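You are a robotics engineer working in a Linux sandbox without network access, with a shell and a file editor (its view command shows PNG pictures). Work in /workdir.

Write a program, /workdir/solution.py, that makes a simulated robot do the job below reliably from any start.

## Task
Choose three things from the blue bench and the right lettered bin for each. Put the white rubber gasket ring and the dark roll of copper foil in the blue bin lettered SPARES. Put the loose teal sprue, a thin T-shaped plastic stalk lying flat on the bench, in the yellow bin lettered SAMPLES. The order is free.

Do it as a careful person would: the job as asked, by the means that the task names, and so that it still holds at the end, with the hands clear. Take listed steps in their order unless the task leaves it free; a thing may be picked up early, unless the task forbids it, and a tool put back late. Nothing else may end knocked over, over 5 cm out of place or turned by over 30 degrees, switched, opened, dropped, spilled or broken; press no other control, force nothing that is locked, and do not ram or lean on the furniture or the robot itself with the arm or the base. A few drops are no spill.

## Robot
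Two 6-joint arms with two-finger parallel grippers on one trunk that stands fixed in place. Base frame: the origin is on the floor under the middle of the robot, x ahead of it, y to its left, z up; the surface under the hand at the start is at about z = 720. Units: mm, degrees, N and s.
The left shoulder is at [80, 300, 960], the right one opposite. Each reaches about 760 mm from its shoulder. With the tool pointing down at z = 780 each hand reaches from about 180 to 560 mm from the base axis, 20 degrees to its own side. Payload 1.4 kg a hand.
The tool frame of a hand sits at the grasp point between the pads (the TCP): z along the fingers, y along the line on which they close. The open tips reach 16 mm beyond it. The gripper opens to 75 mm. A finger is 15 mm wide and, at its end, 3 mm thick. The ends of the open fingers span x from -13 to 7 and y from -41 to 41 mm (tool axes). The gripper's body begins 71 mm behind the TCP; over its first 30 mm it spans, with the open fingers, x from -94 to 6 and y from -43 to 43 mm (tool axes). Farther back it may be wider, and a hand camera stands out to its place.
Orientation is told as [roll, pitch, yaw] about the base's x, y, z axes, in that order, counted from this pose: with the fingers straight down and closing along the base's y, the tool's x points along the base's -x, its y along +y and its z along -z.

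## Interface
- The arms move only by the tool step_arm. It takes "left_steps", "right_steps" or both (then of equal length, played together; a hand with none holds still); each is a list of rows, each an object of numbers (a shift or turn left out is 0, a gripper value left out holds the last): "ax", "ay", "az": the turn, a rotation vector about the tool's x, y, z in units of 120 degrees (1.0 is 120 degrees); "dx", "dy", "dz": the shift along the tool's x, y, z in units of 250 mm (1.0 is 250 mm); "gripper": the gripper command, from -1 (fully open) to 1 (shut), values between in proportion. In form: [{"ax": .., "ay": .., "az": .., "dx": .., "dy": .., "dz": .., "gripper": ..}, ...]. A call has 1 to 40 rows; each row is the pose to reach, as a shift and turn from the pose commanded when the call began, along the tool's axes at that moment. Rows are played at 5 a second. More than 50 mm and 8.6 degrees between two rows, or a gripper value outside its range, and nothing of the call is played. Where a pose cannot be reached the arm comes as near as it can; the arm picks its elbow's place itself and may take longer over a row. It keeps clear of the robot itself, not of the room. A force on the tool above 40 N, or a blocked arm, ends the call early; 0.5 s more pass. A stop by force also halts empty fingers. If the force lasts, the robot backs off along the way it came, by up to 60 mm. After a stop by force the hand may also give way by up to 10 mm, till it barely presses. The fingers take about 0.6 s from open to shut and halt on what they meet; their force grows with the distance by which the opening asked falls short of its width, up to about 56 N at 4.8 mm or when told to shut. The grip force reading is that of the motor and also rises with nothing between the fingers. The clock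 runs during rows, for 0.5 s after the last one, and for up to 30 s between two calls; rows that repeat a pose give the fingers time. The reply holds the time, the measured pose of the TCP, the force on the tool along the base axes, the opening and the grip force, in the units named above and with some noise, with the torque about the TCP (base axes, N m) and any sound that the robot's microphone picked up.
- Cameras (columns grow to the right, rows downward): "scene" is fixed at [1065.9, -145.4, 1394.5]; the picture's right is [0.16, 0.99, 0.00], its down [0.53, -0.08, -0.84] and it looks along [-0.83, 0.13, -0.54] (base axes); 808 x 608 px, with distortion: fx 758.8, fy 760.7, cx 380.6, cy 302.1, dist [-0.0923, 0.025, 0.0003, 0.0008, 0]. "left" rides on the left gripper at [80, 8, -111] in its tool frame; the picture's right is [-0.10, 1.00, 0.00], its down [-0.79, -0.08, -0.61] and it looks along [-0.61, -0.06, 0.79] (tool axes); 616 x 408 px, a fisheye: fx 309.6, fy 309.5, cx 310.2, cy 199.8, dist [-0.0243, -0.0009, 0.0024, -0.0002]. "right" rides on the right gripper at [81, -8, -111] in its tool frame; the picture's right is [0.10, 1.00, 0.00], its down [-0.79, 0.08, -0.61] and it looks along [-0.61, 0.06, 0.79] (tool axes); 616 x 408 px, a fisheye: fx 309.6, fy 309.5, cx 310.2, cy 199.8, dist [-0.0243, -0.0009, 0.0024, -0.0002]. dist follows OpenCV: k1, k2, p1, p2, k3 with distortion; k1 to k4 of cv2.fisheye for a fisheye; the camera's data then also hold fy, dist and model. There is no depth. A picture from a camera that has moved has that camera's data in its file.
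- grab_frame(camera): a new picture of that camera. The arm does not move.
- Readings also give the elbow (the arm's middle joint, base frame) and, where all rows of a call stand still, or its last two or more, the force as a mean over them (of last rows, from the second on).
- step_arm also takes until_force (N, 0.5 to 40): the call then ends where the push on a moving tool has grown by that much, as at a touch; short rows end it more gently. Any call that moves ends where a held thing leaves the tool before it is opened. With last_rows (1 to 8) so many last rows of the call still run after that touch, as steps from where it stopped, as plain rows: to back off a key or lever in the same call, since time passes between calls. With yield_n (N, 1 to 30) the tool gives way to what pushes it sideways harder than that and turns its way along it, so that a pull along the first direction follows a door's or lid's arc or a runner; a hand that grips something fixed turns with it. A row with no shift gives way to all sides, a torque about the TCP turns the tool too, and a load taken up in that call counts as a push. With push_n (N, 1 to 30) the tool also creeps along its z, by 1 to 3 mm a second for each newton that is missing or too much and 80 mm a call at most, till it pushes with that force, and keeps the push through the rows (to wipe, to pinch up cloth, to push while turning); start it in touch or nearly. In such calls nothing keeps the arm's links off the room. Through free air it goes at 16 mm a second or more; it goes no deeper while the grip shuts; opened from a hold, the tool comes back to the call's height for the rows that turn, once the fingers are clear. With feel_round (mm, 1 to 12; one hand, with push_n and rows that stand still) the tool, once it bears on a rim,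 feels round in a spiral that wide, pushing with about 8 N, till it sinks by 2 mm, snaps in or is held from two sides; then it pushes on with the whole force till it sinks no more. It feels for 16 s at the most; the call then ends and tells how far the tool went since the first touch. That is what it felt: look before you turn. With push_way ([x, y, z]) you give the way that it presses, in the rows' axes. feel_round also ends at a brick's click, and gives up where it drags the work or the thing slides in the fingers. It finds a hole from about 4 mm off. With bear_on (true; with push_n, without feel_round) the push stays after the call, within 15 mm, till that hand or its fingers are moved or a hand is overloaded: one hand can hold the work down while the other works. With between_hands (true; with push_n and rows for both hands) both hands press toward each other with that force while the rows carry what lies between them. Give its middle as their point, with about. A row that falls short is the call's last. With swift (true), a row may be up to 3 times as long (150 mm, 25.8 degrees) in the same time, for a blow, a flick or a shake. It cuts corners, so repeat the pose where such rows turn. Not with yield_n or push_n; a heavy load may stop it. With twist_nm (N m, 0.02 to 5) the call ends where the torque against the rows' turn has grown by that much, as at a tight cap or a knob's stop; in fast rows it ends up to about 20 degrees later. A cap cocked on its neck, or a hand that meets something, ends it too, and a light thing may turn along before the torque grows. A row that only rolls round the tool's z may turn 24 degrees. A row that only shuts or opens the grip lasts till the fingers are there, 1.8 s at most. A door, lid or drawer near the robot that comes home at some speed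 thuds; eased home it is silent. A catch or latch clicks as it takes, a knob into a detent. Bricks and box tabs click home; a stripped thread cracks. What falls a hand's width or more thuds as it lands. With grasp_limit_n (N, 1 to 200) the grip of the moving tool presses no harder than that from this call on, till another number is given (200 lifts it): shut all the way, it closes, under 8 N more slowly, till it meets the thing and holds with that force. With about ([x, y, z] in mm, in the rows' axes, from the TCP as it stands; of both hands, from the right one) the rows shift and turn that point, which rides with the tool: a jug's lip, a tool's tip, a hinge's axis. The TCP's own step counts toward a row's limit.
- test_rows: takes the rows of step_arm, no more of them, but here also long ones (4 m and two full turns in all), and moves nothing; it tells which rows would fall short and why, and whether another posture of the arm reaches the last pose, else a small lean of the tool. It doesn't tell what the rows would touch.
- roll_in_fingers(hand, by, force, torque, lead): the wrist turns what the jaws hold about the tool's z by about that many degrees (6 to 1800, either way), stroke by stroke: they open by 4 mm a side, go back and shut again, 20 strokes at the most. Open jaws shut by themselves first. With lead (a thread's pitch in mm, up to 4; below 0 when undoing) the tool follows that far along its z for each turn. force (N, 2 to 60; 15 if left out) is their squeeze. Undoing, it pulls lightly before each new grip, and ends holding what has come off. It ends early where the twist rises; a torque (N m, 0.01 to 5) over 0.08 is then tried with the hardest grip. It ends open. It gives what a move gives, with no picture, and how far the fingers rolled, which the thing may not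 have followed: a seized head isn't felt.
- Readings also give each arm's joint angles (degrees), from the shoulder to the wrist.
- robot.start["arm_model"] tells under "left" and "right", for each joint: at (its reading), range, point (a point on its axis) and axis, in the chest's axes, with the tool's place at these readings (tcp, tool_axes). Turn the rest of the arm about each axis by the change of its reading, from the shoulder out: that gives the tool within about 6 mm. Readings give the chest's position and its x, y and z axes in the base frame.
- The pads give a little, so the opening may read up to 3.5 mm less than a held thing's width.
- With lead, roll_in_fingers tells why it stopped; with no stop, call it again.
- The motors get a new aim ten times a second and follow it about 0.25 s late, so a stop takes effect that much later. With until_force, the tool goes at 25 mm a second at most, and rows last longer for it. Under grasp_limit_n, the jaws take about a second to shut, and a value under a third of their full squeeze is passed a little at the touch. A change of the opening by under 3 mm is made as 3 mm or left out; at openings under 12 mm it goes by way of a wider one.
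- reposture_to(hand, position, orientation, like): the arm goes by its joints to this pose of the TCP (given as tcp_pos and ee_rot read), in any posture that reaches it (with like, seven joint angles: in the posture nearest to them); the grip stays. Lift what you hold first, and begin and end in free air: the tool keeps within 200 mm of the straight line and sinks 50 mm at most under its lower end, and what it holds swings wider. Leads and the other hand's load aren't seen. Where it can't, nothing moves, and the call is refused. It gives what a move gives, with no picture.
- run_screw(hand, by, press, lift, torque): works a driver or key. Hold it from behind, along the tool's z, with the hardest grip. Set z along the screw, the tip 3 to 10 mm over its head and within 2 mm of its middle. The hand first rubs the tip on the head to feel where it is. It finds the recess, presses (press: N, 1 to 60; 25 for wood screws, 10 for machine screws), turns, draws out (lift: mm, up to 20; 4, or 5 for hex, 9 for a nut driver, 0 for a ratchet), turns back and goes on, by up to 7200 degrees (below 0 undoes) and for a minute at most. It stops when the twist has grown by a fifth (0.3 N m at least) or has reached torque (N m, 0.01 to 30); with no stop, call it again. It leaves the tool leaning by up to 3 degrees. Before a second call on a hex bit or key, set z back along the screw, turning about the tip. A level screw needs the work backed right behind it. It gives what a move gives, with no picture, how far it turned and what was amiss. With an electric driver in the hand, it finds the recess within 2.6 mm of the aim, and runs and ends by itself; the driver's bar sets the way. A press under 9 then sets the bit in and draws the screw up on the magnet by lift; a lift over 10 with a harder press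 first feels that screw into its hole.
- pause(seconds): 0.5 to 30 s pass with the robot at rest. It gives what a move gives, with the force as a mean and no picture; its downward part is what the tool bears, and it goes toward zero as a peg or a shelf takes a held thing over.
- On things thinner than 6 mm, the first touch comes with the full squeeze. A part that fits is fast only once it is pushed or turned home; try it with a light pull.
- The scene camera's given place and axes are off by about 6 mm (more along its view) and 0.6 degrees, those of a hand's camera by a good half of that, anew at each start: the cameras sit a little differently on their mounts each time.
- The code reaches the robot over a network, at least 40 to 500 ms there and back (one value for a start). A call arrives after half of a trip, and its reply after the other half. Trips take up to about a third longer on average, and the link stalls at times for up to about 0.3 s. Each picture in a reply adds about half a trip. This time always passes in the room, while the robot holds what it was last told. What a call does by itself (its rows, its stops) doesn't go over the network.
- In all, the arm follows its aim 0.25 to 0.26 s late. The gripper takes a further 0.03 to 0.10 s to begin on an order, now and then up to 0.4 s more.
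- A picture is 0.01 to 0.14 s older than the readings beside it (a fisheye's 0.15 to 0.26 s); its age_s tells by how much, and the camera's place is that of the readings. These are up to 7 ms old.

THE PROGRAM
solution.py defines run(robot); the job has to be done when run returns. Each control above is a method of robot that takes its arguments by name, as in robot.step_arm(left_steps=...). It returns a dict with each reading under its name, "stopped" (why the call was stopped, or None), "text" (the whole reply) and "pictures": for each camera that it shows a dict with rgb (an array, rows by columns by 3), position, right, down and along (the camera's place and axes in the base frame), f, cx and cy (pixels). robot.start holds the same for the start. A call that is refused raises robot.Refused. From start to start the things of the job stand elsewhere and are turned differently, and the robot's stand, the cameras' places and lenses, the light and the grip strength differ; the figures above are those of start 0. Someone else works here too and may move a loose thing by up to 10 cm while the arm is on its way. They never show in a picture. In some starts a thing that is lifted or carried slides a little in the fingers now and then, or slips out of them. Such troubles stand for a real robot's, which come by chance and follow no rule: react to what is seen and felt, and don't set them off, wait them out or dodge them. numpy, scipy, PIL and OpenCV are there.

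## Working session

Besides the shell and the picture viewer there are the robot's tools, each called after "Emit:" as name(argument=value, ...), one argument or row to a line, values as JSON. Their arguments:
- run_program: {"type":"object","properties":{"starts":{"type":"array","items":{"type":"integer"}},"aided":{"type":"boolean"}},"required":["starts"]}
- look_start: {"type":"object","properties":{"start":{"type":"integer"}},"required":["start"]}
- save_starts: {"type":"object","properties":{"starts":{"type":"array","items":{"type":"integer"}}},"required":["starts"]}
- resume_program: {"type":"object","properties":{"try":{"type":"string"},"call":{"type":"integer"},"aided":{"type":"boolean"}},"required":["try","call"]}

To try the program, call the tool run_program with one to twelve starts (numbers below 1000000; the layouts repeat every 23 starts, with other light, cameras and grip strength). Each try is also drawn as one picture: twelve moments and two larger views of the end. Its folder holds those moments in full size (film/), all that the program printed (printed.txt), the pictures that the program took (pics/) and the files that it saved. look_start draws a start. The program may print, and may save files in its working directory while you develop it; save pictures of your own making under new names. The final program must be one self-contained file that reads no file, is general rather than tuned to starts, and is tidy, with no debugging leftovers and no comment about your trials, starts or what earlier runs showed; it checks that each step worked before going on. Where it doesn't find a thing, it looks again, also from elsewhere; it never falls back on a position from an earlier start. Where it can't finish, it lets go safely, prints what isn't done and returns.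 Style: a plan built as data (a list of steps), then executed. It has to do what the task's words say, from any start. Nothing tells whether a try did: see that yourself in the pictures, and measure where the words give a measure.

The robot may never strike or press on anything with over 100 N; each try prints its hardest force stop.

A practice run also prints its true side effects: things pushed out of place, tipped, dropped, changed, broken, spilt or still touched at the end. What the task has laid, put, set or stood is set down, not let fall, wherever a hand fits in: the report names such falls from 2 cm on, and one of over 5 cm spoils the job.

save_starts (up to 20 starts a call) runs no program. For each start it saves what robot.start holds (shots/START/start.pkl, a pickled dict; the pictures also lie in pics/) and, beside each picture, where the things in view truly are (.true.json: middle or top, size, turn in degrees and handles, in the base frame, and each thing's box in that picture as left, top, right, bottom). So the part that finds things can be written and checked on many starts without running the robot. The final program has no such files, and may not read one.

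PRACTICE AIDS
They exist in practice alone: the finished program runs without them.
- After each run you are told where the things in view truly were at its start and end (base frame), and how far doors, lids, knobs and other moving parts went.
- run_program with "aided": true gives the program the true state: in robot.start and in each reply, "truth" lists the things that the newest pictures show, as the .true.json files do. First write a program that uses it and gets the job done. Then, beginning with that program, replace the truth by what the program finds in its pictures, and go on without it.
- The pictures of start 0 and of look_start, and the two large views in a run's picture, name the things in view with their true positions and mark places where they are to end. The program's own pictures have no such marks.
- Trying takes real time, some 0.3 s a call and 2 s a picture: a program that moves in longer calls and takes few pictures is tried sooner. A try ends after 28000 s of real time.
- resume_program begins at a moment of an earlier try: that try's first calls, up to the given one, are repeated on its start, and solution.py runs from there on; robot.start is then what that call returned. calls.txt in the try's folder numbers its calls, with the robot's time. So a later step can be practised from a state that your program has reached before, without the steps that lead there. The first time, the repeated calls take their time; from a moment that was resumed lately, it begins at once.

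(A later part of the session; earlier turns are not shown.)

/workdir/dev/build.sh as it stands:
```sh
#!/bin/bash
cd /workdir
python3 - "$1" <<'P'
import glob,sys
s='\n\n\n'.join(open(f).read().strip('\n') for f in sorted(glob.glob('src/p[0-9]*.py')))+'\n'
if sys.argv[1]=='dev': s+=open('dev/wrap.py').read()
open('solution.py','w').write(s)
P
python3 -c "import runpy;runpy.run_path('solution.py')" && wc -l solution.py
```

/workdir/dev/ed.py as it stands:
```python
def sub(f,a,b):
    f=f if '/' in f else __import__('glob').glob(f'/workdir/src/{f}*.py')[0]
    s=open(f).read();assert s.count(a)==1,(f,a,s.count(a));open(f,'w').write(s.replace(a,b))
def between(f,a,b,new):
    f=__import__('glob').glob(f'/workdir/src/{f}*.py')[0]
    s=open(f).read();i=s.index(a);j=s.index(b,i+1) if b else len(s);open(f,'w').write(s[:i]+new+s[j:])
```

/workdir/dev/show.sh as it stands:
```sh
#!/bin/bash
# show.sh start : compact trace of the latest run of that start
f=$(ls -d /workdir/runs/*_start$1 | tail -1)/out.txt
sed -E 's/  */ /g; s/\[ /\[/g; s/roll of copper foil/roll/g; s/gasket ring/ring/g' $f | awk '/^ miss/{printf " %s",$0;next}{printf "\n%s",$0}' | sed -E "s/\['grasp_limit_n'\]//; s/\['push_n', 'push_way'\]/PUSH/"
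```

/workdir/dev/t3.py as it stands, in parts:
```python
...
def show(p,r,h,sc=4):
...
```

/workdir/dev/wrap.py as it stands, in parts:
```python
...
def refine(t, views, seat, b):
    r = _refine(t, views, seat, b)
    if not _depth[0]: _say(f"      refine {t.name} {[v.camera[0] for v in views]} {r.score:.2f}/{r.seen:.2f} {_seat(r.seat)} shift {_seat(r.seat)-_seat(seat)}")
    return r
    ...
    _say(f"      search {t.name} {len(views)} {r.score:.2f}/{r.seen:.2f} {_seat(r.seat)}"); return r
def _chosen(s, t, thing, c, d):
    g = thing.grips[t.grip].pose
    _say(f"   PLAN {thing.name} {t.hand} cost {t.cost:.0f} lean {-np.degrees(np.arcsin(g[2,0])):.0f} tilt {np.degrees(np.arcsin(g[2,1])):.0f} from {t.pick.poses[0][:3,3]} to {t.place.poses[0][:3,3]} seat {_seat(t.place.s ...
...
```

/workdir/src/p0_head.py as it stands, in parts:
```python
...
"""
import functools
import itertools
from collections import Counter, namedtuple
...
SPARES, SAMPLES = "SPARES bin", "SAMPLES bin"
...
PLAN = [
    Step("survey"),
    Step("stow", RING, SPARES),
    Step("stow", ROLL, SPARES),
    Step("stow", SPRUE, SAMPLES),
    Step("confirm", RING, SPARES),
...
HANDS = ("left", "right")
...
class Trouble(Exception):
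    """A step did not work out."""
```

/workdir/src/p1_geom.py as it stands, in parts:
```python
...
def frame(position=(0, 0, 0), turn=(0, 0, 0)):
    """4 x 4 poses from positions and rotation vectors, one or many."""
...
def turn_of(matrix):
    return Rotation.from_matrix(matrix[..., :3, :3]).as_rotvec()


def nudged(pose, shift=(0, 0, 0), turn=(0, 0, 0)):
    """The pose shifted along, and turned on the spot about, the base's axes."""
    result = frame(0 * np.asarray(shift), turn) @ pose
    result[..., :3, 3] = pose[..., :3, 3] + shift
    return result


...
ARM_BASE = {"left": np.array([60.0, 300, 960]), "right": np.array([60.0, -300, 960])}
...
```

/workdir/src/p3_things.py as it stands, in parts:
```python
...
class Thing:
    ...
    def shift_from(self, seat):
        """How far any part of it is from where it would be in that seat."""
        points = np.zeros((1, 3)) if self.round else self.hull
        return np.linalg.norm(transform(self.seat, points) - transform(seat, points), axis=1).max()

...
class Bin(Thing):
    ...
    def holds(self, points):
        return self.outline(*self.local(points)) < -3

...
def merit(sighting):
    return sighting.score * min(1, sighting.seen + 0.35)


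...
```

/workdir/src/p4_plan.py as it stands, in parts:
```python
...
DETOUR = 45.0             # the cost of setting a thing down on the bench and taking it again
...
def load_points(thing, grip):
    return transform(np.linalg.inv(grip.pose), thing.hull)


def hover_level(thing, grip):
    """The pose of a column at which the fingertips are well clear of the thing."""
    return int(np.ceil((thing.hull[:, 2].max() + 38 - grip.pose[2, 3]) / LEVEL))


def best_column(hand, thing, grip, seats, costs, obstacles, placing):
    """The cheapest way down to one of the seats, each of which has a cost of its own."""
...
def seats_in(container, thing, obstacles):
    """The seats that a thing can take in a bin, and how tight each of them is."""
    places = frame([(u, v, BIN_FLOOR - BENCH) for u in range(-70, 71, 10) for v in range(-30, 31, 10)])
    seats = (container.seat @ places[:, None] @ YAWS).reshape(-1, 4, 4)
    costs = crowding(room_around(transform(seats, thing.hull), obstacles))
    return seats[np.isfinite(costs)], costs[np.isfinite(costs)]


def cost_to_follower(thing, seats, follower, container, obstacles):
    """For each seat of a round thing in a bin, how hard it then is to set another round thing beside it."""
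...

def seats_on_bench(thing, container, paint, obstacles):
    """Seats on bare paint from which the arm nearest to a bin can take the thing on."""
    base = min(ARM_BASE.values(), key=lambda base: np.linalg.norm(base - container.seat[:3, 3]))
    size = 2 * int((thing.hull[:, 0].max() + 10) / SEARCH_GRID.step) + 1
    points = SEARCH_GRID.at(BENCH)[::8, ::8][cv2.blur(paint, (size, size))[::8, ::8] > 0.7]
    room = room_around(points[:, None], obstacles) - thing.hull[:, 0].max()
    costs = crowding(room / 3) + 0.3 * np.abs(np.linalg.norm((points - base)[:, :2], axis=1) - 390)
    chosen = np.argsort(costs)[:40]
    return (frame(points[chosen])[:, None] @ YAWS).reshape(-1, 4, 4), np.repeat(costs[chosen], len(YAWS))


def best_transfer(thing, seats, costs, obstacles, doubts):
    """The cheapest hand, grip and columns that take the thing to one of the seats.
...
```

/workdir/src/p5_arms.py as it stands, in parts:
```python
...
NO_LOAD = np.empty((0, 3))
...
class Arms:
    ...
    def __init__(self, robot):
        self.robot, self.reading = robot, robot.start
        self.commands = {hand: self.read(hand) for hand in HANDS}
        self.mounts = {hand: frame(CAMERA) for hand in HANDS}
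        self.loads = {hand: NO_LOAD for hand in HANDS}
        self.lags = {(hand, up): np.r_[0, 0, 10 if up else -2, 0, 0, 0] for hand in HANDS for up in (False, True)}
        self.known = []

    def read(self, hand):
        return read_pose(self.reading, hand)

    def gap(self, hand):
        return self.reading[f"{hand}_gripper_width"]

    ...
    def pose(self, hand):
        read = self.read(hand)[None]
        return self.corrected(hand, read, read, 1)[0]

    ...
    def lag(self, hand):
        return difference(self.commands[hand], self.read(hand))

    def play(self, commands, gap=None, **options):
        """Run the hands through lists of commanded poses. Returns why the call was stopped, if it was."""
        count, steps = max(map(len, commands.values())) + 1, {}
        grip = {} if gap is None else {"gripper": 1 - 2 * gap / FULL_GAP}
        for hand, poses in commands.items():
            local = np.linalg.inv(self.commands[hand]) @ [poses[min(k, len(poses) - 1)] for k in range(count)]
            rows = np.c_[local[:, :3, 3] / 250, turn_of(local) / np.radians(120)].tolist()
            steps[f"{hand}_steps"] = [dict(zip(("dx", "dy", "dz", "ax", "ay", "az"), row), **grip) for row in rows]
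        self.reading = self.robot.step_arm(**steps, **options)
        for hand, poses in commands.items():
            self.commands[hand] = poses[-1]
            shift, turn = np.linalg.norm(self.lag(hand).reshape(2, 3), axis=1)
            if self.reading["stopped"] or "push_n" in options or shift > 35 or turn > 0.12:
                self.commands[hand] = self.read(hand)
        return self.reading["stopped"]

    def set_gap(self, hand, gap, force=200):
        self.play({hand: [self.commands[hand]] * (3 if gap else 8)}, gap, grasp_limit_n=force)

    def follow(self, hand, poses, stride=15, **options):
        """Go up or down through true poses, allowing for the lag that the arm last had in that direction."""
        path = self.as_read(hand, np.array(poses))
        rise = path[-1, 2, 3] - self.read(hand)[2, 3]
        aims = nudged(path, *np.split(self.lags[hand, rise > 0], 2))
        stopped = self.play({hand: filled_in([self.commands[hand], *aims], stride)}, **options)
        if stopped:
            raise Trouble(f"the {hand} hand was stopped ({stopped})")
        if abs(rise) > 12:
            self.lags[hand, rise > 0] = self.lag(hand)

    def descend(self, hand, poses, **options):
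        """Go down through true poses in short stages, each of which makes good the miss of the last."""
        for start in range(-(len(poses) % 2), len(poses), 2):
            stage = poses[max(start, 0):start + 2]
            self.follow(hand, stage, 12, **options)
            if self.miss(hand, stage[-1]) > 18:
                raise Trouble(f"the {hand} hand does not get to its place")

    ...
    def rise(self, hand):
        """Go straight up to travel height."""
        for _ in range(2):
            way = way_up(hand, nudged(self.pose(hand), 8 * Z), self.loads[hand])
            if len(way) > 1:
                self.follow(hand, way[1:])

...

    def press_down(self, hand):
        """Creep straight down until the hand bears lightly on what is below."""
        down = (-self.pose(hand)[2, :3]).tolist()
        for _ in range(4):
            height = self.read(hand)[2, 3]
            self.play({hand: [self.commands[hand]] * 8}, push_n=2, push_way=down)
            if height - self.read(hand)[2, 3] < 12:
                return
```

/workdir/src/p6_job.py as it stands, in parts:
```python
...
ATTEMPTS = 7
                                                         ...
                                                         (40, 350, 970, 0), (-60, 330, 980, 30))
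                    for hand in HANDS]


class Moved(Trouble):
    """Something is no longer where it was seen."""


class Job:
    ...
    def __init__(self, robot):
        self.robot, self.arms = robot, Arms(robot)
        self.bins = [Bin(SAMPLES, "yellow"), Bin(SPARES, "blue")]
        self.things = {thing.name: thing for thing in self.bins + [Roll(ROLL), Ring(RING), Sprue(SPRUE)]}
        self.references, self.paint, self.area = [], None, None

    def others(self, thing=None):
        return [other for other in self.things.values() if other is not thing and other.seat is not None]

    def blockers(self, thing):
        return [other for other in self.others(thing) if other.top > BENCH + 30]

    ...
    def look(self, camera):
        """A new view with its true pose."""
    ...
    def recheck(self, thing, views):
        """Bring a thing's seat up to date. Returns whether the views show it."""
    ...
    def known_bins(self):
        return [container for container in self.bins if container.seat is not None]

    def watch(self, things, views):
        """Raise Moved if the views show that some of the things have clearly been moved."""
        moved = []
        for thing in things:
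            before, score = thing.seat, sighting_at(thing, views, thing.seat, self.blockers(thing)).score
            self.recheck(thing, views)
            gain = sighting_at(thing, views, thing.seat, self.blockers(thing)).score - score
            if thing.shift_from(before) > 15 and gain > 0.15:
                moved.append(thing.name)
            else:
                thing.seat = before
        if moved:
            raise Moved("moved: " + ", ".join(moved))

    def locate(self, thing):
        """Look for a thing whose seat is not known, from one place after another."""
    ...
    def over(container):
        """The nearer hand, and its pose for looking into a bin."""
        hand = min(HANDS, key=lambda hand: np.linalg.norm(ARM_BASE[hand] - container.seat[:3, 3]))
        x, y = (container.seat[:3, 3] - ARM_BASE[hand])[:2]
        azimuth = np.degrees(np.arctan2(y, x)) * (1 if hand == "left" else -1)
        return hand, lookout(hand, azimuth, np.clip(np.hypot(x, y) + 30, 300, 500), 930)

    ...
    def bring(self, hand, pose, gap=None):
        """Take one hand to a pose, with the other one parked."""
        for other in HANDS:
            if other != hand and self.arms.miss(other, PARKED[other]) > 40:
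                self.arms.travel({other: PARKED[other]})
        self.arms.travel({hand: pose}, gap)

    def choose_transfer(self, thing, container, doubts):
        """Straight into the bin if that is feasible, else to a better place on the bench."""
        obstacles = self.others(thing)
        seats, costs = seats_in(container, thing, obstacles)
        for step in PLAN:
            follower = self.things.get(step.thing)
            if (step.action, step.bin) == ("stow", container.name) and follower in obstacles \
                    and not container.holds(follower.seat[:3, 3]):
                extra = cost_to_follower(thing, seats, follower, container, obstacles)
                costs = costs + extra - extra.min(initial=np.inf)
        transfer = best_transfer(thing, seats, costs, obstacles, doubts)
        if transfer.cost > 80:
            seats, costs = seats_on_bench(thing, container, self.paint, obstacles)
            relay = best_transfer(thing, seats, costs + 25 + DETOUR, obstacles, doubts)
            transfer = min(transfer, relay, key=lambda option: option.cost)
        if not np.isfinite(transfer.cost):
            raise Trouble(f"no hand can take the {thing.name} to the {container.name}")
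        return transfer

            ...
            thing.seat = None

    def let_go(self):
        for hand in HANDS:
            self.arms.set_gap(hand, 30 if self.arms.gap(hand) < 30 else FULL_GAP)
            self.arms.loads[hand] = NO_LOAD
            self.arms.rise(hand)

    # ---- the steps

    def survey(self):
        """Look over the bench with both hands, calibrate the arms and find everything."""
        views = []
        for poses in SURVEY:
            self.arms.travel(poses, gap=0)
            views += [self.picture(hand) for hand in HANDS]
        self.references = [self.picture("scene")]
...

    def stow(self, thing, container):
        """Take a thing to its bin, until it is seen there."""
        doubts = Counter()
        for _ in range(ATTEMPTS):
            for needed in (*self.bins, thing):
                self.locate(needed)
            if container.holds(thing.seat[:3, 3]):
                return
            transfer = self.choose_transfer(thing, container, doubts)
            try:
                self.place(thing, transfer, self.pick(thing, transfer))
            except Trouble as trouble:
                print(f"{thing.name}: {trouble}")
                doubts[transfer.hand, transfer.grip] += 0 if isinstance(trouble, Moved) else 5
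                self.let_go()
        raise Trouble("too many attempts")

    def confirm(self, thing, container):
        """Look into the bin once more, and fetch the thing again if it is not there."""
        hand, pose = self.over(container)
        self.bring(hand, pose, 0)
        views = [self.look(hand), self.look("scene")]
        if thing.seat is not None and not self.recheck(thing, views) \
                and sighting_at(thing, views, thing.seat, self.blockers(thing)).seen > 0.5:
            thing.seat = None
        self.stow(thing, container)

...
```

View /workdir/view/a.png

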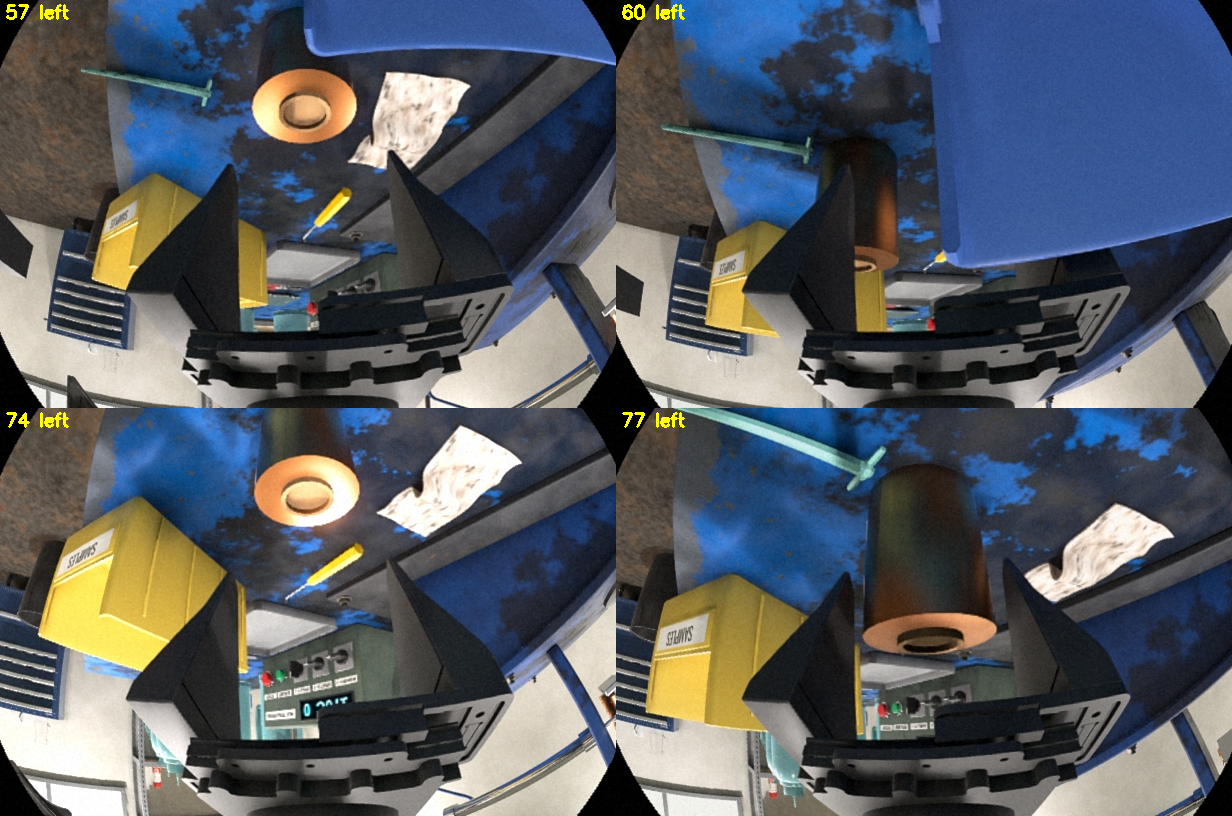

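```bash
cd /workdir && cat > dev/e1.py <<'E'
import sys;sys.path.insert(0,'dev')
from ed import *
sub('p5','''            self.commands[hand] = poses[-1]
            shift, turn = np.linalg.norm(self.lag(hand).reshape(2, 3), axis=1)
            if self.reading["stopped"] or "push_n" in options or shift > 35 or turn > 0.12:
                self.commands[hand] = self.read(hand)
''','''            self.commands[hand] = poses[-1]
            if self.reading["stopped"] or "push_n" in options or "out of reach" in self.reading["text"]:
                self.commands[hand] = nudged(self.read(hand), *np.split(self.lags[hand, False], 2))
''')
sub('p5','''        if abs(rise) > 12:
            self.lags[hand, rise > 0] = self.lag(hand)
''','''        if abs(rise) > 12:
            change = self.lag(hand) - self.lags[hand, rise > 0]
            self.lags[hand, rise > 0] += change
            self.lags[hand, rise <= 0] += 0.3 * change
''')
sub('p5','''    def set_gap(self, hand, gap, force=200):
        self.play({hand: [self.commands[hand]] * (3 if gap else 8)}, gap, grasp_limit_n=force)
''','''    def shut(self, hand, force):
        self.play({hand: [self.commands[hand]] * 8}, 0, grasp_limit_n=force)

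    def release(self, hand, gap):
        """Open the fingers while easing off what they bear on."""
        self.play({hand: [nudged(self.commands[hand], 4 * Z)] * 4}, gap, grasp_limit_n=200)
        self.loads[hand] = NO_LOAD
''')
sub('p5','''np.r_[0, 0, 10 if up else -2, 0, 0, 0]''','''np.r_[0, 0, 12.0 if up else -3.0, 0, 0, 0]''')
between('p6','    def choose_transfer','    # ---- the steps','''    def bin_seats(self, thing, container):
        """The seats in a bin and their costs, leaving room for what is still to go there."""
        obstacles = self.others(thing)
        seats, costs = seats_in(container, thing, obstacles)
        for step in PLAN:
            follower = self.things.get(step.thing)
            if (step.action, step.bin) == ("stow", container.name) and follower in obstacles \\
                    and not container.holds(follower.seat[:3, 3]):
                extra = cost_to_follower(thing, seats, follower, container, obstacles)
                costs = costs + extra - extra.min(initial=np.inf)
        return seats, costs

    def choose(self, thing, container, best_way):
        """The best way into the bin or, if that is awkward, to a better place on the bench."""
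        way = best_way(*self.bin_seats(thing, container))
        if way.cost > 80:
            seats, costs = seats_on_bench(thing, container, self.paint, self.others(thing))
            way = min(way, best_way(seats, costs + 25 + DETOUR), key=lambda option: option.cost)
        if not np.isfinite(way.cost):
            raise Trouble(f"no hand can take the {thing.name} to the {container.name}")
        return way

    def choose_transfer(self, thing, container):
        return self.choose(thing, container, lambda seats, costs: best_transfer(
            thing, seats, costs, self.others(thing), self.doubts))

    def choose_place(self, container):
        hand, thing, grip = self.hold
        return self.choose(thing, container, lambda seats, costs: best_column(
            hand, thing, grip, seats, costs, self.others(thing), True))

    def aim(self, thing, views, seat):
        """The seat, moved to where the views show the thing."""
        if not self.recheck(thing, views[:1]) and not self.recheck(thing, views):
            thing.seat = None
            raise Moved(f"the {thing.name} is not where it was")
        if thing.shift_from(seat) > 12:
            raise Moved(f"the {thing.name} has moved")
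        return frame(thing.seat[:3, 3], turn_of(seat if thing.round else thing.seat))

    def check_between_fingers(self, hand, thing):
        """Raise Moved if a last look shows that the thing is not where the fingers will close."""
        sighting = refine(thing, [self.look(hand)], thing.seat, self.blockers(thing))
        shown = merit(sighting) > thing.plain + 0.15
        if (sighting.seen > 0.4 and sighting.score < 0.2) or (shown and thing.shift_from(sighting.seat) > 9):
            thing.seat = sighting.seat if shown else None
            raise Moved(f"the {thing.name} is not between the fingers")

    def holding(self):
        """Whether the fingers still stand apart by the width of what they took."""
        if self.hold is None:
            return False
        least, most = self.hold.thing.held_gaps
        return least <= self.arms.gap(self.hold.hand) <= most

    def check_grip(self):
        if not self.holding():
            raise Trouble(f"the {self.hold.thing.name} is not in the fingers")

    def pick(self, thing, transfer):
        """Take the thing, correcting the aim on the way down, and lift it."""
        arms, hand, grip = self.arms, transfer.hand, thing.grips[transfer.grip]
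        column, hover = np.linalg.inv(transfer.pick.seat) @ transfer.pick.poses, hover_level(thing, grip)
        self.bring(hand, transfer.pick.poses[-1], thing.gap)
        views = [self.look(hand), self.look("scene")]
        self.watch(self.blockers(thing), views)
        seat = self.aim(thing, views, transfer.pick.seat)
        arms.descend(hand, seat @ column[-2:hover - 1:-1])
        seat = self.aim(thing, [self.look(hand)], seat)
        if thing.flat:
            arms.descend(hand, seat @ [*column[hover - 1:0:-1], nudged(column[0], 5 * Z)])
            arms.press_down(hand)
        else:
            arms.descend(hand, seat @ column[hover - 1::-1], until_force=14)
        self.check_between_fingers(hand, thing)
        grip = grip._replace(pose=nudged(grip.pose, (arms.pose(hand) - seat @ grip.pose)[2, 3] * Z))
        self.hold, thing.seat = Hold(hand, thing, grip), None
        arms.shut(hand, thing.squeeze)
        self.check_grip()
        arms.loads[hand] = load_points(thing, grip)
        arms.follow(hand, seat @ column[1:])
        self.check_grip()

    def place(self, column):
        """Carry the held thing to the top of a column, set it down at its foot and see it there."""
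        arms, (hand, thing, grip) = self.arms, self.hold
        poses = nudged(column.poses, (column.seat @ grip.pose - column.poses[0])[2, 3] * Z)
        hover = hover_level(thing, grip)
        self.bring(hand, poses[-1])
        self.check_grip()
        self.watch(self.known_bins(), [self.look(hand), self.look("scene")])
        arms.descend(hand, [*poses[-2:0:-1], nudged(poses[0], 8 * Z)])
        self.check_grip()
        arms.press_down(hand)
        arms.release(hand, thing.gap)
        self.hold, thing.seat = None, column.seat
        arms.follow(hand, poses[1:hover + 1], 12)
        seen = self.recheck(thing, [self.look(hand)])
        arms.follow(hand, poses[hover + 1:])
        if not seen and not self.recheck(thing, [self.look(hand), self.look("scene")]):
            thing.seat = None

    def back_off(self):
        """After trouble, open fingers that have lost their thing and take the hands up."""
        if self.hold and not self.holding():
            self.arms.release(self.hold.hand, self.hold.thing.gap)
            self.hold = None
        for hand in HANDS:
            self.arms.rise(hand)

    def let_go(self):
        """Set down whatever is still held, on bare bench or else right below the hand."""
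        self.back_off()
        if self.hold:
            hand, thing, grip = self.hold
            obstacles = self.others(thing)
            seats, costs = seats_on_bench(thing, self.arms.pose(hand), self.paint, obstacles)
            column = best_column(hand, thing, grip, seats, costs, obstacles, True)
            if np.isfinite(column.cost):
                with contextlib.suppress(Trouble):
                    self.place(column)
        if self.hold:
            self.arms.press_down(self.hold.hand, 15)
            self.arms.release(self.hold.hand, self.hold.thing.gap)
            self.hold = None
            self.back_off()

''')
sub('p6','seats_on_bench(thing, container, self.paint, self.others(thing))','seats_on_bench(thing, container.seat, self.paint, self.others(thing))')
sub('p4','''def seats_on_bench(thing, container, paint, obstacles):
    """Seats on bare paint from which the arm nearest to a bin can take the thing on."""
    base = min(ARM_BASE.values(), key=lambda base: np.linalg.norm(base - container.seat[:3, 3]))
''','''def nearer_hand(pose):
    return min(HANDS, key=lambda hand: np.linalg.norm(ARM_BASE[hand] - pose[:3, 3]))


def seats_on_bench(thing, goal, paint, obstacles):
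    """Seats on bare paint from which the arm nearest to a goal can take the thing on."""
    base = ARM_BASE[nearer_hand(goal)]
''')
sub('p6','hand = min(HANDS, key=lambda hand: np.linalg.norm(ARM_BASE[hand] - container.seat[:3, 3]))','hand = nearer_hand(container.seat)')
sub('p5','''    def press_down(self, hand):''','''    def press_down(self, hand, calls=4):''')
sub('p5','''        for _ in range(4):
            height''','''        for _ in range(calls):
            height''')
between('p6','    def stow(self','    def confirm','''    def stowed(self, thing, container):
        if self.hold:
            return False
        for needed in (*self.bins, thing):
            self.locate(needed)
        return container.holds(thing.seat[:3, 3])

    def stow(self, thing, container):
        """Take a thing to its bin, until it is seen there."""
        self.doubts.clear()
        for _ in range(ATTEMPTS):
            if self.stowed(thing, container):
                return
            transfer = None if self.hold else self.choose_transfer(thing, container)
            column = transfer.place if transfer else self.choose_place(container)
            try:
                if transfer:
                    self.pick(thing, transfer)
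                self.place(column)
            except Trouble as trouble:
                print(f"Trying again, as {trouble}")
                if transfer and not isinstance(trouble, Moved):
                    self.doubts[transfer.hand, transfer.grip] += 5
                self.back_off()
        if not self.stowed(thing, container):
            raise Trouble("too many attempts")

''')
sub('p6','''        self.references, self.paint, self.area = [], None, None
''','''        self.references, self.paint, self.area = [], None, None
        self.hold, self.doubts = None, Counter()
''')
sub('p6','''class Moved(Trouble):''','''Hold = namedtuple("Hold", "hand thing grip")


class Moved(Trouble):''')
sub('p6','''                    for hand in HANDS]


Hold''','''                    for hand in HANDS]

Hold''')
sub('p6','''raise Moved("moved: " + ", ".join(moved))''','''raise Moved(f"the {' and the '.join(moved)} moved")''')
sub('p0','import functools\n','import contextlib\nimport functools\n')
sub('dev/wrap.py','def _chosen(s, t, thing, c, d):','def _chosen(s, t, thing, c):')
E
python3 dev/e1.py && dev/build.sh dev
```

```text
1413 solution.py
```

Emit:
run_program(
  starts=[202,203,204,205,206,207,208,209],
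  aided=true,
)

```text
start 202: the program ran to its end; ended at 257 s after 101 calls; force stops 0; side effects: none; picture: runs/007_start202/film.png
truly, at the start (base frame, mm): gasket ring middle [28.0, 545.0, 723.0]; spares bin middle [288.0, 580.0, 782.0], turned 44.0 degrees; roll of copper foil middle [310.0, 327.0, 762.0], turned -59.0 degrees; plastic sprue middle [323.0, 228.0, 723.0], turned -45.0 degrees; sample bin middle [508.0, 105.0, 782.0], turned 48.0 degrees; white rag middle [483.0, 429.0, 724.0], its own corners [[434.0, 497.0, 728.0], [567.0, 425.0, 722.0], [515.0, 359.0, 724.0], [403.0, 421.0, 723.0]], 91% lying open; gasket pick middle [643.0, 286.0, 728.0], turned -41.0 degrees; heated die of the foil press middle [560.0, 684.0, 977.0], slid to -0.0 (shut 0.0, open 56.0)
truly, at the end (base frame, mm): gasket ring middle [265.0, 631.0, 727.0]; spares bin middle [289.0, 580.0, 782.0], turned 44.0 degrees; roll of copper foil middle [330.0, 559.0, 766.0], turned -58.0 degrees; plastic sprue middle [491.0, 98.0, 727.0], turned -132.0 degrees; sample bin middle [506.0, 103.0, 782.0], turned 48.0 degrees; white rag middle [483.0, 429.0, 724.0], its own corners [[434.0, 497.0, 728.0], [567.0, 425.0, 722.0], [515.0, 359.0, 724.0], [403.0, 421.0, 723.0]], 91% lying open; heated die of the foil press middle [560.0, 684.0, 977.0], slid to -0.0 (shut 0.0, open 56.0); gasket pick middle [643.0, 286.0, 728.0], turned -41.0 degrees
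truly, parts that move: heated die of the foil press slides from 0 (shut) to 56 (open) mm: -0 at the start, -0 to -0 on the way, -0 at the end; power switch of the foil press turns from 0 (shut) to 90 (open) degrees: 90 at the start, 90 to 90 on the way, 90 at the end; left red cupboard door turns from 0 (shut) to 105 (open) degrees: 0 at the start, 0 to 0 on the way, 0 at the end; heat switch of the foil press turns from 0 (shut) to 90 (open) degrees: 90 at the start, 90 to 90 on the way, 90 at the end

start 203: the program ran to its end; ended at 216 s after 105 calls; force stops 0; side effects: none; picture: runs/007_start203/film.png
truly, at the start (base frame, mm): gasket ring middle [355.0, 365.0, 723.0]; spares bin middle [551.0, 255.0, 782.0], turned 162.0 degrees; roll of copper foil middle [463.0, -7.0, 762.0], turned 74.0 degrees; plastic sprue middle [339.0, -67.0, 723.0], turned -90.0 degrees; sample bin middle [464.0, -289.0, 782.0], turned 0.0 degrees; gasket pick middle [607.0, -252.0, 728.0], turned -86.0 degrees; gasket tray middle [665.0, -480.0, 731.0], turned -90.0 degrees; white rag middle [595.0, -38.0, 724.0], its own corners [[608.0, 44.0, 728.0], [652.0, -101.0, 722.0], [568.0, -110.0, 724.0], [533.0, 12.0, 723.0]], 91% lying open; power switch of the foil press middle [784.0, -395.0, 785.0], turned to 90.0 degrees (shut 0.0, open 90.0); heat switch of the foil press middle [784.0, -465.0, 785.0], turned to 90.0 degrees (shut 0.0, open 90.0)
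truly, at the end (base frame, mm): gasket ring middle [552.0, 197.0, 727.0]; spares bin middle [552.0, 255.0, 782.0], turned 162.0 degrees; roll of copper foil middle [572.0, 292.0, 766.0], turned 86.0 degrees; sample bin middle [464.0, -289.0, 782.0], turned 0.0 degrees; gasket pick middle [607.0, -252.0, 728.0], turned -86.0 degrees
truly, parts that move: power switch of the foil press turns from 0 (shut) to 90 (open) degrees: 90 at the start, 90 to 90 on the way, 90 at the end; heat switch of the foil press turns from 0 (shut) to 90 (open) degrees: 90 at the start, 90 to 90 on the way, 90 at the end; heated die of the foil press slides from 0 (shut) to 56 (open) mm: -0 at the start, -0 to -0 on the way, -0 at the end; dwell switch of the foil press turns from 0 (shut) to 90 (open) degrees: 0 at the start, 0 to 0 on the way, 0 at the end; stamp button of the foil press slides from 0 (shut) to 6 (open) mm: -0 at the start, -0 to -0 on the way, -0 at the end
Trying again, as the left hand does not get to its place

start 204: the program ran to its end; ended at 248 s after 97 calls; force stops 0; side effects: none; picture: runs/007_start204/film.png
truly, at the start (base frame, mm): gasket ring middle [405.0, 365.0, 723.0]; spares bin middle [487.0, 205.0, 782.0], turned -64.0 degrees; roll of copper foil middle [495.0, 11.0, 762.0], turned 110.0 degrees; plastic sprue middle [389.0, -67.0, 723.0], turned -90.0 degrees; sample bin middle [489.0, -298.0, 782.0], turned -18.0 degrees; gasket pick middle [657.0, -252.0, 728.0], turned -86.0 degrees; white rag middle [645.0, -38.0, 724.0], its own corners [[658.0, 44.0, 728.0], [702.0, -101.0, 722.0], [618.0, -110.0, 724.0], [583.0, 12.0, 723.0]], 91% lying open; gasket tray middle [715.0, -480.0, 731.0], turned -90.0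 degrees
truly, at the end (base frame, mm): gasket ring middle [444.0, 158.0, 727.0]; spares bin middle [488.0, 201.0, 782.0], turned -62.0 degrees; roll of copper foil middle [525.0, 203.0, 766.0], turned 62.0 degrees; plastic sprue middle [485.0, -309.0, 727.0], turned -18.0 degrees; sample bin middle [489.0, -298.0, 782.0], turned -18.0 degrees
truly, parts that move: heated die of the foil press slides from 0 (shut) to 56 (open) mm: -0 at the start, -0 to -0 on the way, -0 at the end; power switch of the foil press turns from 0 (shut) to 90 (open) degrees: 90 at the start, 90 to 90 on the way, 90 at the end; dwell switch of the foil press turns from 0 (shut) to 90 (open) degrees: 0 at the start, 0 to 0 on the way, 0 at the end; heat switch of the foil press turns from 0 (shut) to 90 (open) degrees: 90 at the start, 90 to 90 on the way, 90 at the end

start 205: the program ran to its end; ended at 210 s after 96 calls; force stops 0; side effects: none; picture: runs/007_start205/film.png
truly, at the start (base frame, mm): gasket ring middle [405.0, 365.0, 723.0]; spares bin middle [453.0, 193.0, 782.0], turned -20.0 degrees; roll of copper foil middle [514.0, -23.0, 762.0], turned 45.0 degrees; plastic sprue middle [389.0, -67.0, 723.0], turned -90.0 degrees; sample bin middle [482.0, -298.0, 782.0], turned 17.0 degrees; gasket pick middle [657.0, -252.0, 728.0], turned -86.0 degrees; white rag middle [645.0, -38.0, 724.0], its own corners [[658.0, 44.0, 728.0], [702.0, -101.0, 722.0], [618.0, -110.0, 724.0], [583.0, 12.0, 723.0]], 91% lying open; gasket tray middle [715.0, -480.0, 731.0], turned -90.0 degrees
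truly, at the end (base frame, mm): gasket ring middle [451.0, 237.0, 727.0]; spares bin middle [453.0, 193.0, 782.0], turned -20.0 degrees; roll of copper foil middle [451.0, 151.0, 766.0], turned 79.0 degrees; plastic sprue middle [494.0, -309.0, 727.0], turned 17.0 degrees; sample bin middle [486.0, -297.0, 782.0], turned 17.0 degrees
truly, parts that move: heated die of the foil press slides from 0 (shut) to 56 (open) mm: -0 at the start, -0 to -0 on the way, -0 at the end; power switch of the foil press turns from 0 (shut) to 90 (open) degrees: 90 at the start, 90 to 90 on the way, 90 at the end; heat switch of the foil press turns from 0 (shut) to 90 (open) degrees: 90 at the start, 90 to 90 on the way, 90 at the end; dwell switch of the foil press turns from 0 (shut) to 90 (open) degrees: 0 at the start, 0 to 0 on the way, 0 at the end

start 206: the program ran to its end; ended at 270 s after 120 calls; force stops 0; side effects: none; picture: runs/007_start206/film.png
truly, at the start (base frame, mm): gasket ring middle [405.0, 365.0, 723.0]; spares bin middle [553.0, 264.0, 782.0], turned 165.0 degrees; roll of copper foil middle [445.0, 9.0, 762.0], turned -115.0 degrees; plastic sprue middle [389.0, -67.0, 723.0], turned -90.0 degrees; sample bin middle [476.0, -236.0, 782.0], turned 71.0 degrees; gasket pick middle [657.0, -252.0, 728.0], turned -86.0 degrees; gasket tray middle [715.0, -480.0, 731.0], turned -90.0 degrees; white rag middle [645.0, -38.0, 724.0], its own corners [[658.0, 44.0, 728.0], [702.0, -101.0, 722.0], [618.0, -110.0, 724.0], [583.0, 12.0, 723.0]], 91% lying open
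truly, at the end (base frame, mm): gasket ring middle [562.0, 206.0, 727.0]; spares bin middle [558.0, 262.0, 782.0], turned 166.0 degrees; roll of copper foil middle [583.0, 295.0, 766.0], turned -99.0 degrees; sample bin middle [475.0, -239.0, 782.0], turned 71.0 degrees
truly, parts that move: heated die of the foil press slides from 0 (shut) to 56 (open) mm: -0 at the start, -0 to -0 on the way, -0 at the end; power switch of the foil press turns from 0 (shut) to 90 (open) degrees: 90 at the start, 90 to 90 on the way, 90 at the end; heat switch of the foil press turns from 0 (shut) to 90 (open) degrees: 90 at the start, 90 to 90 on the way, 90 at the end
Trying again, as the roll of copper foil has moved
Trying again, as the left hand does not get to its place
Trying again, as the left hand does not get to its place

start 207: the program ran to its end; ended at 228 s after 98 calls; force stops 0; side effects: none; picture: runs/007_start207/film.png
truly, at the start (base frame, mm): gasket ring middle [355.0, 365.0, 723.0]; spares bin middle [456.0, 198.0, 782.0], turned 90.0 degrees; roll of copper foil middle [488.0, -74.0, 762.0], turned -141.0 degrees; plastic sprue middle [339.0, -67.0, 723.0], turned -90.0 degrees; sample bin middle [412.0, -252.0, 782.0], turned -101.0 degrees; gasket pick middle [607.0, -252.0, 728.0], turned -86.0 degrees; gasket tray middle [665.0, -480.0, 731.0], turned -90.0 degrees; white rag middle [595.0, -38.0, 724.0], its own corners [[608.0, 44.0, 728.0], [652.0, -101.0, 722.0], [568.0, -110.0, 724.0], [533.0, 12.0, 723.0]], 91% lying open; power switch of the foil press middle [784.0, -395.0, 785.0], turned to 90.0 degrees (shut 0.0, open 90.0); heat switch of the foil press middle [784.0, -465.0, 785.0], turned to 90.0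 degrees (shut 0.0, open 90.0)
truly, at the end (base frame, mm): gasket ring middle [410.0, 189.0, 727.0]; spares bin middle [455.0, 197.0, 782.0], turned 90.0 degrees; roll of copper foil middle [495.0, 182.0, 766.0], turned -171.0 degrees; plastic sprue middle [400.0, -249.0, 727.0], turned -101.0 degrees; sample bin middle [412.0, -252.0, 782.0], turned -101.0 degrees; gasket pick middle [607.0, -252.0, 728.0], turned -86.0 degrees
truly, parts that move: power switch of the foil press turns from 0 (shut) to 90 (open) degrees: 90 at the start, 90 to 90 on the way, 90 at the end; heat switch of the foil press turns from 0 (shut) to 90 (open) degrees: 90 at the start, 90 to 90 on the way, 90 at the end; heated die of the foil press slides from 0 (shut) to 56 (open) mm: -0 at the start, -0 to -0 on the way, -0 at the end

start 208: the program ran to its end; ended at 234 s after 105 calls; force stops 0; side effects: none; picture: runs/007_start208/film.png
truly, at the start (base frame, mm): gasket ring middle [405.0, 315.0, 723.0]; spares bin middle [562.0, 165.0, 782.0], turned 4.0 degrees; roll of copper foil middle [392.0, -37.0, 762.0], turned -170.0 degrees; plastic sprue middle [389.0, -117.0, 723.0], turned -90.0 degrees; sample bin middle [496.0, -355.0, 782.0], turned -165.0 degrees; gasket pick middle [657.0, -302.0, 728.0], turned -86.0 degrees; white rag middle [645.0, -88.0, 724.0], its own corners [[658.0, -6.0, 728.0], [702.0, -151.0, 722.0], [618.0, -160.0, 724.0], [583.0, -38.0, 723.0]], 91% lying open; gasket tray middle [715.0, -530.0, 731.0], turned -90.0 degrees
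truly, at the end (base frame, mm): gasket ring middle [561.0, 117.0, 727.0]; spares bin middle [561.0, 165.0, 782.0], turned 4.0 degrees; roll of copper foil middle [583.0, 194.0, 766.0], turned -106.0 degrees; plastic sprue middle [492.0, -339.0, 727.0], turned -165.0 degrees; sample bin middle [496.0, -355.0, 782.0], turned -165.0 degrees
truly, parts that move: heated die of the foil press slides from 0 (shut) to 56 (open) mm: -0 at the start, -0 to -0 on the way, -0 at the end; power switch of the foil press turns from 0 (shut) to 90 (open) degrees: 90 at the start, 90 to 90 on the way, 90 at the end; heat switch of the foil press turns from 0 (shut) to 90 (open) degrees: 90 at the start, 90 to 90 on the way, 90 at the end; dwell switch of the foil press turns from 0 (shut) to 90 (open) degrees: 0 at the start, 0 to 0 on the way, 0 at the end
Trying again, as the left hand does not get to its place

start 209: the program ran to its end; ended at 266 s after 117 calls; force stops 0; side effects: none; picture: runs/007_start209/film.png
truly, at the start (base frame, mm): gasket ring middle [455.0, 365.0, 723.0]; spares bin middle [498.0, 176.0, 782.0], turned -9.0 degrees; roll of copper foil middle [565.0, -75.0, 762.0], turned -178.0 degrees; plastic sprue middle [439.0, -67.0, 723.0], turned -90.0 degrees; sample bin middle [520.0, -310.0, 782.0], turned -147.0 degrees; gasket pick middle [707.0, -252.0, 728.0], turned -86.0 degrees; white rag middle [695.0, -38.0, 724.0], its own corners [[708.0, 44.0, 728.0], [752.0, -101.0, 722.0], [668.0, -110.0, 724.0], [633.0, 12.0, 723.0]], 91% lying open; gasket tray middle [765.0, -480.0, 731.0], turned -90.0 degrees
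truly, at the end (base frame, mm): gasket ring middle [493.0, 228.0, 727.0]; spares bin middle [497.0, 176.0, 782.0], turned -8.0 degrees; roll of copper foil middle [520.0, 128.0, 766.0], turned 175.0 degrees; plastic sprue middle [510.0, -307.0, 727.0], turned -146.0 degrees; sample bin middle [519.0, -311.0, 782.0], turned -147.0 degrees
truly, parts that move: heated die of the foil press slides from 0 (shut) to 56 (open) mm: -0 at the start, -0 to -0 on the way, -0 at the end; power switch of the foil press turns from 0 (shut) to 90 (open) degrees: 90 at the start, 90 to 90 on the way, 90 at the end; heat switch of the foil press turns from 0 (shut) to 90 (open) degrees: 90 at the start, 90 to 90 on the way, 90 at the end; dwell switch of the foil press turns from 0 (shut) to 90 (open) degrees: 0 at the start, 0 to 0 on the way, 0 at the end
Trying again, as the gasket ring is not in the fingers
```

```bash
cd /workdir && cat > dev/brief.sh <<'E'
#!/bin/bash
# brief.sh start pattern [before] [after]
/workdir/dev/show.sh $1 | grep -v -E "refine (SAMPLES|SPARES)" | cut -c1-190 | grep -B${3:-8} -A${4:-3} -E "$2"
E
chmod +x dev/brief.sh; for s in 203 206 208; do echo == $s; dev/brief.sh $s "Trying again, as the left" 7 4; done; echo == 209;  dev/brief.sh 209 "Trying again" 16 12
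```

```text
== 203
 51 111.6 l n 2 at[453.6 -12.3 972.6] lag[1.5 0.7 15.7 -0.2 -0.3 -0. ] F[-5.0, 4.7, -4.1] w59.0 g43.8   miss [1.4 -1.8 15.7 -1.1 -1.5 -0.1]
 TRUTH roll [563.0, 293.0, 906.0] 87.0 2
 52 115.0 l n12 at[554.3 294. 920.7] lag[3.3 -1. 24.4 -0.5 -1.6 -0.8] F[5.5, -0.1, -1.4] w59.0 g43.4 
 53 view left UNMATCHED surprise at tcp [0. 0. 0. 0. 0. 0.]
 search SPARES bin 2 0.48/0.78 [543.6 254.6 720. -107.6]
 TRUTH roll [557.0, 294.0, 869.0] 86.0 2
 55 119.9 l n 4 at[548.8 294.3 884.2] lag[4.4 1.5 25.8 -0.4 -1.8 -0.6] F[5.7, 0.5, -1.7] w59.0 g43.4   miss [-8.7 1.4 -20.5 0.7 2.3 0.2]
Trying again, as the left hand does not get to its place
 TRUTH roll [558.0, 293.0, 943.0] 87.0 2
 56 121.9 l n 6 at[549.1 295.2 956.9] lag[3.8 -0.6 17.1 -0.3 -0.5 -0.3] F[-1.2, -0.9, -3.1] w59.0 g43.7   miss [0.3 0.9 4.8 -0.1 -0.5 0.2]
 TRUTH roll [561.0, 293.0, 904.0] 87.0 2
 57 124.1 l n 6 at[552.2 293.6 919.4] lag[5.3 -0.7 25.8 -0.6 -1.9 -0.4] F[7.1, 0.4, -0.7] w59.0 g43.0 
== 206
 TRUTH roll [518.0, 38.0, 922.0] -118.0 1
 62 148.1 l n17 at[515. 42.8 938.7] lag[2.9 -2.3 23.2 -0.9 -2. -0. ] F[-3.9, 2.7, -5.1] w59.6 g41.8   miss [-4. 4.5 -2. 0.4 0.8 -0.1]
 TRUTH roll [569.0, 294.0, 898.0] -102.0 3
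 63 151.6 l n12 at[566.1 298.2 915.4] lag[5. -0.8 28.9 -0.4 -3. -0.3] F[13.2, 0.1, 0.3] w59.6 g42.2 
 64 view left ok surprise at tcp [-1.1 -0.5 -1.2 -0. 0.3 -0. ]
 TRUTH roll [569.0, 295.0, 867.0] -102.0 3
 66 155.0 l n 4 at[564.8 297.9 882.9] lag[4.5 1.1 25.7 -0.1 -2.9 -0.3] F[8.0, -0.2, -1.7] w59.6 g42.0   miss [-6.4 0.4 -21.6 0.4 2.8 0.3]
Trying again, as the left hand does not get to its place
 TRUTH roll [569.0, 293.0, 941.0] -102.0 2
 67 157.4 l n 6 at[565.5 295.3 956.1] lag[2.3 0.3 18. -0.4 -1.5 0. ] F[-5.0, -0.6, -3.2] w59.6 g42.4   miss [0.7 -2.5 5.3 -0.6 -0.5 -0. ]
 TRUTH roll [572.0, 293.0, 906.0] -102.0 3
 68 159.9 l n 6 at[568. 295.4 921.3] lag[3.1 2. 23.1 0. -2.7 -0.1] F[7.3, 0.0, -0.1] w59.6 g42.1 
 69 view left ok surprise at tcp [0.8 0.1 0.4 -0. -0.2 0.1]
 TRUTH roll [568.0, 294.0, 863.0] -102.0 3
 71 164.4 l n 4 at[564.2 296.6 878.7] lag[4.9 3.2 28.3 0.1 -3. -0.3] F[6.9, 0.6, -2.5] w59.6 g42.2   miss [-7.1 -0.9 -25.8 0.3 3.1 0.3]
Trying again, as the left hand does not get to its place
 TRUTH roll [568.0, 294.0, 937.0] -102.0 3
 72 166.8 l n 6 at[565. 296. 951.8] lag[3.6 1.1 20.6 -0.2 -1.6 0. ] F[-7.5, -0.3, -4.5] w59.6 g41.7   miss [0.8 -0.6 5.1 -0.3 -0.8 -0.1]
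 TRUTH roll [572.0, 294.0, 907.0] -102.0 3
 73 169.5 l n 6 at[568.4 296.4 922.4] lag[2.8 1. 22. -0.1 -2.6 -0.3] F[3.5, -0.3, -0.6] w59.6 g42.4 
== 208
 52 124.9 l n 2 at[390.6 -29.3 965.1] lag[3.9 -3. 29.5 -2.3 -3.1 -0.1] F[-1.4, 1.6, -4.1] w59.3 g44.4   miss [1.1 -1.3 1.3 -0.1 -0.1 0. ]
 TRUTH roll [575.0, 194.0, 908.0] -106.0 2
 53 128.4 l n12 at[572.4 194. 932.2] lag[6.8 0.8 19.3 -0. -2.6 0.6] F[-3.7, 0.6, -3.5] w59.3 g44.1 
 54 view left UNMATCHED surprise at tcp [0. 0. 0. 0. 0. 0.]
 search SPARES bin 2 0.44/0.88 [564. 165.4 720. 95.3]
 TRUTH roll [575.0, 194.0, 866.0] -106.0 2
 56 133.1 l n 3 at[572.7 195.3 891. ] lag[8.6 1.2 30.1 -0.4 -3.9 0.3] F[12.2, -4.7, -0.4] w59.3 g44.4   miss [-6.4 0.6 -20.5 0.4 2.6 -0.4]
Trying again, as the left hand does not get to its place
 TRUTH roll [577.0, 190.0, 949.0] -106.0 2
 57 135.5 l n 7 at[574.1 191.4 973.4] lag[4.3 0.9 21.3 -0.7 -2.5 0.3] F[-5.4, 1.0, -4.3] w59.3 g43.6   miss [1.5 -4. 14.4 -1.7 -1.4 -0.2]
 TRUTH roll [576.0, 194.0, 903.0] -106.0 3
 58 137.8 l n 6 at[573.2 193.4 927.5] lag[6. 1.3 24. -0.2 -3.3 0.3] F[2.2, -0.8, -1.9] w59.3 g44.7 
== 209
 13 45.6 r n 6 at[298.3 -389.4 1009.1] lag[1.3 2.1 1. 0.4 0.2 -0. ] F[-0.7, -0.9, -0.3] w0.0 g39.0 
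 14 49.0 l n12 at[447.6 394.8 899.6] lag[1.2 0.1 -2.4 0. 0.4 -0.3] F[-5.8, -2.2, -0.6] w26.0 g0.1 26.0 
 15 view left ok surprise at tcp [1.7 0.8 0.6 0.1 -0.4 0. ]
 refine roll ['l', 's'] 0.55/1.00 [572.8 -71.6 720. 0. ] shift [3.1 2.6 0. 0. ]
 refine ring ['l'] 1.00/1.00 [455.4 367.2 720. 0. ] shift [-0.5 0.4 0. 0. ]
 17 52.7 l n 4 at[447.8 395. 857.4] lag[0.5 0.3 -3.3 0.1 0.3 -0.2] F[-4.0, -0.8, 0.2] w26.0 g0.0   miss [-0.5 -0.3 0.3 -0.1 -0.3 0.2]
 18 54.5 l n 4 at[451. 395.4 818.8] lag[-2.3 0.3 -4.9 0.1 0.7 -0.2] F[0.0, 0.1, 0.6] w26.0 g0.0   miss [2.8 0.1 1.6 0. -0.4 0. ]
 19 56.3 l n 4 at[448.5 395.6 778.4] lag[-2.7 -0. -6.1 0.1 1.1 -0.2] F[0.0, 1.1, 0.9] w26.0 g0.1   miss [0.3 0.3 1.2 -0. -0.4 -0. ]
 20 view left UNMATCHED surprise at tcp [0. 0. 0. 0. 0. 0.]
 refine ring ['l'] 1.00/0.78 [454.6 366.9 720. 0. ] shift [-0.9 -0.3 0. 0. ]
 21 59.2 l n 4 at[447. 394.6 742.2] lag[-2.3 0.4 -6.1 0.3 0.8 -0.2] F[0.1, -0.2, 2.1] w26.0 g0.0   miss [-0.4 -0.4 0. -0.1 0.2 -0. ]
 22 61.8 l n 8 at[447. 395. 735.9] lag[-2.3 0.4 -6.1 0.3 0.8 -0.2] F[-3.4, -1.7, 4.0] w26.0 g0.0 PUSH 
 23 view left UNMATCHED surprise at tcp [0. 0. 0. 0. 0. 0.]
 refine ring ['l'] 0.96/0.66 [453.9 366.7 720. 0. ] shift [-0.7 -0.2 0. 0. ]
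 TRUTH ring [457.0, 368.0, 724.0] None None
 24 68.0 l n 8 at[447.9 395.1 736. ] lag[-3.2 0.3 -6.2 0.1 0.8 -0.2] F[3.7, 0.0, 5.5] w0.9 g57.0 0  
Trying again, as the ring is not in the fingers
 25 69.8 l n 4 at[446. 401.5 736.3] lag[-1.3 -6.1 -2.6 -0.8 0.5 -0.3] F[0.2, 2.1, 3.1] w25.7 g0.1 26.0  
 26 74.2 l n17 at[442.7 401.5 901.1] lag[2.6 0.1 14.3 0.2 -0.9 -0.1] F[-3.9, -1.3, -2.2] w26.0 g0.0   miss [-3.3 -0. -3.3 -0.2 1.1 0.1]
 27 76.5 l n 6 at[298.4 387.1 1002.7] lag[1.3 0.2 7.3 -0.1 -0.9 0.1] F[2.5, 0.3, 1.9] w26.0 g0.0 
 27 76.5 r n 6 at[298.4 -389.1 1009.1] lag[1.2 1.8 1. 0.3 0.3 -0. ] F[0.6, 0.0, -0.7] w0.0 g39.0 
 29 view left ok surprise at tcp [-0.4 -0.2 0. -0. 0.1 -0. ]
 30 view right ok surprise at tcp [0.3 -1.2 -0.1 -0.2 -0.1 -0.1]
 search ring 3 1.00/1.00 [455.8 370. 720. 0. ]
 PLAN ring left cost 30 lean 0 tilt 0 from [446.4 397.5 736. ] to [518.6 228.2 740. ] seat [489.6 230. 724. -97.6]
 31 91.2 l n 6 at[441.2 396.9 891.3] lag[5.2 0.5 4.7 -0.1 0.3 -0. ] F[-7.5, -1.3, 0.2] w26.0 g0.1 26.0 
 32 view left ok surprise at tcp [-0.9 0.7 -0.3 0.1 0.2 0.2]
 refine roll ['l', 's'] 0.55/1.00 [572.8 -71.5 720. 0. ] shift [3.2 2.6 0. 0. ]
 refine ring ['l'] 1.00/1.00 [456. 370.1 720. 0. ] shift [0.2 0. 0. 0. ]
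```

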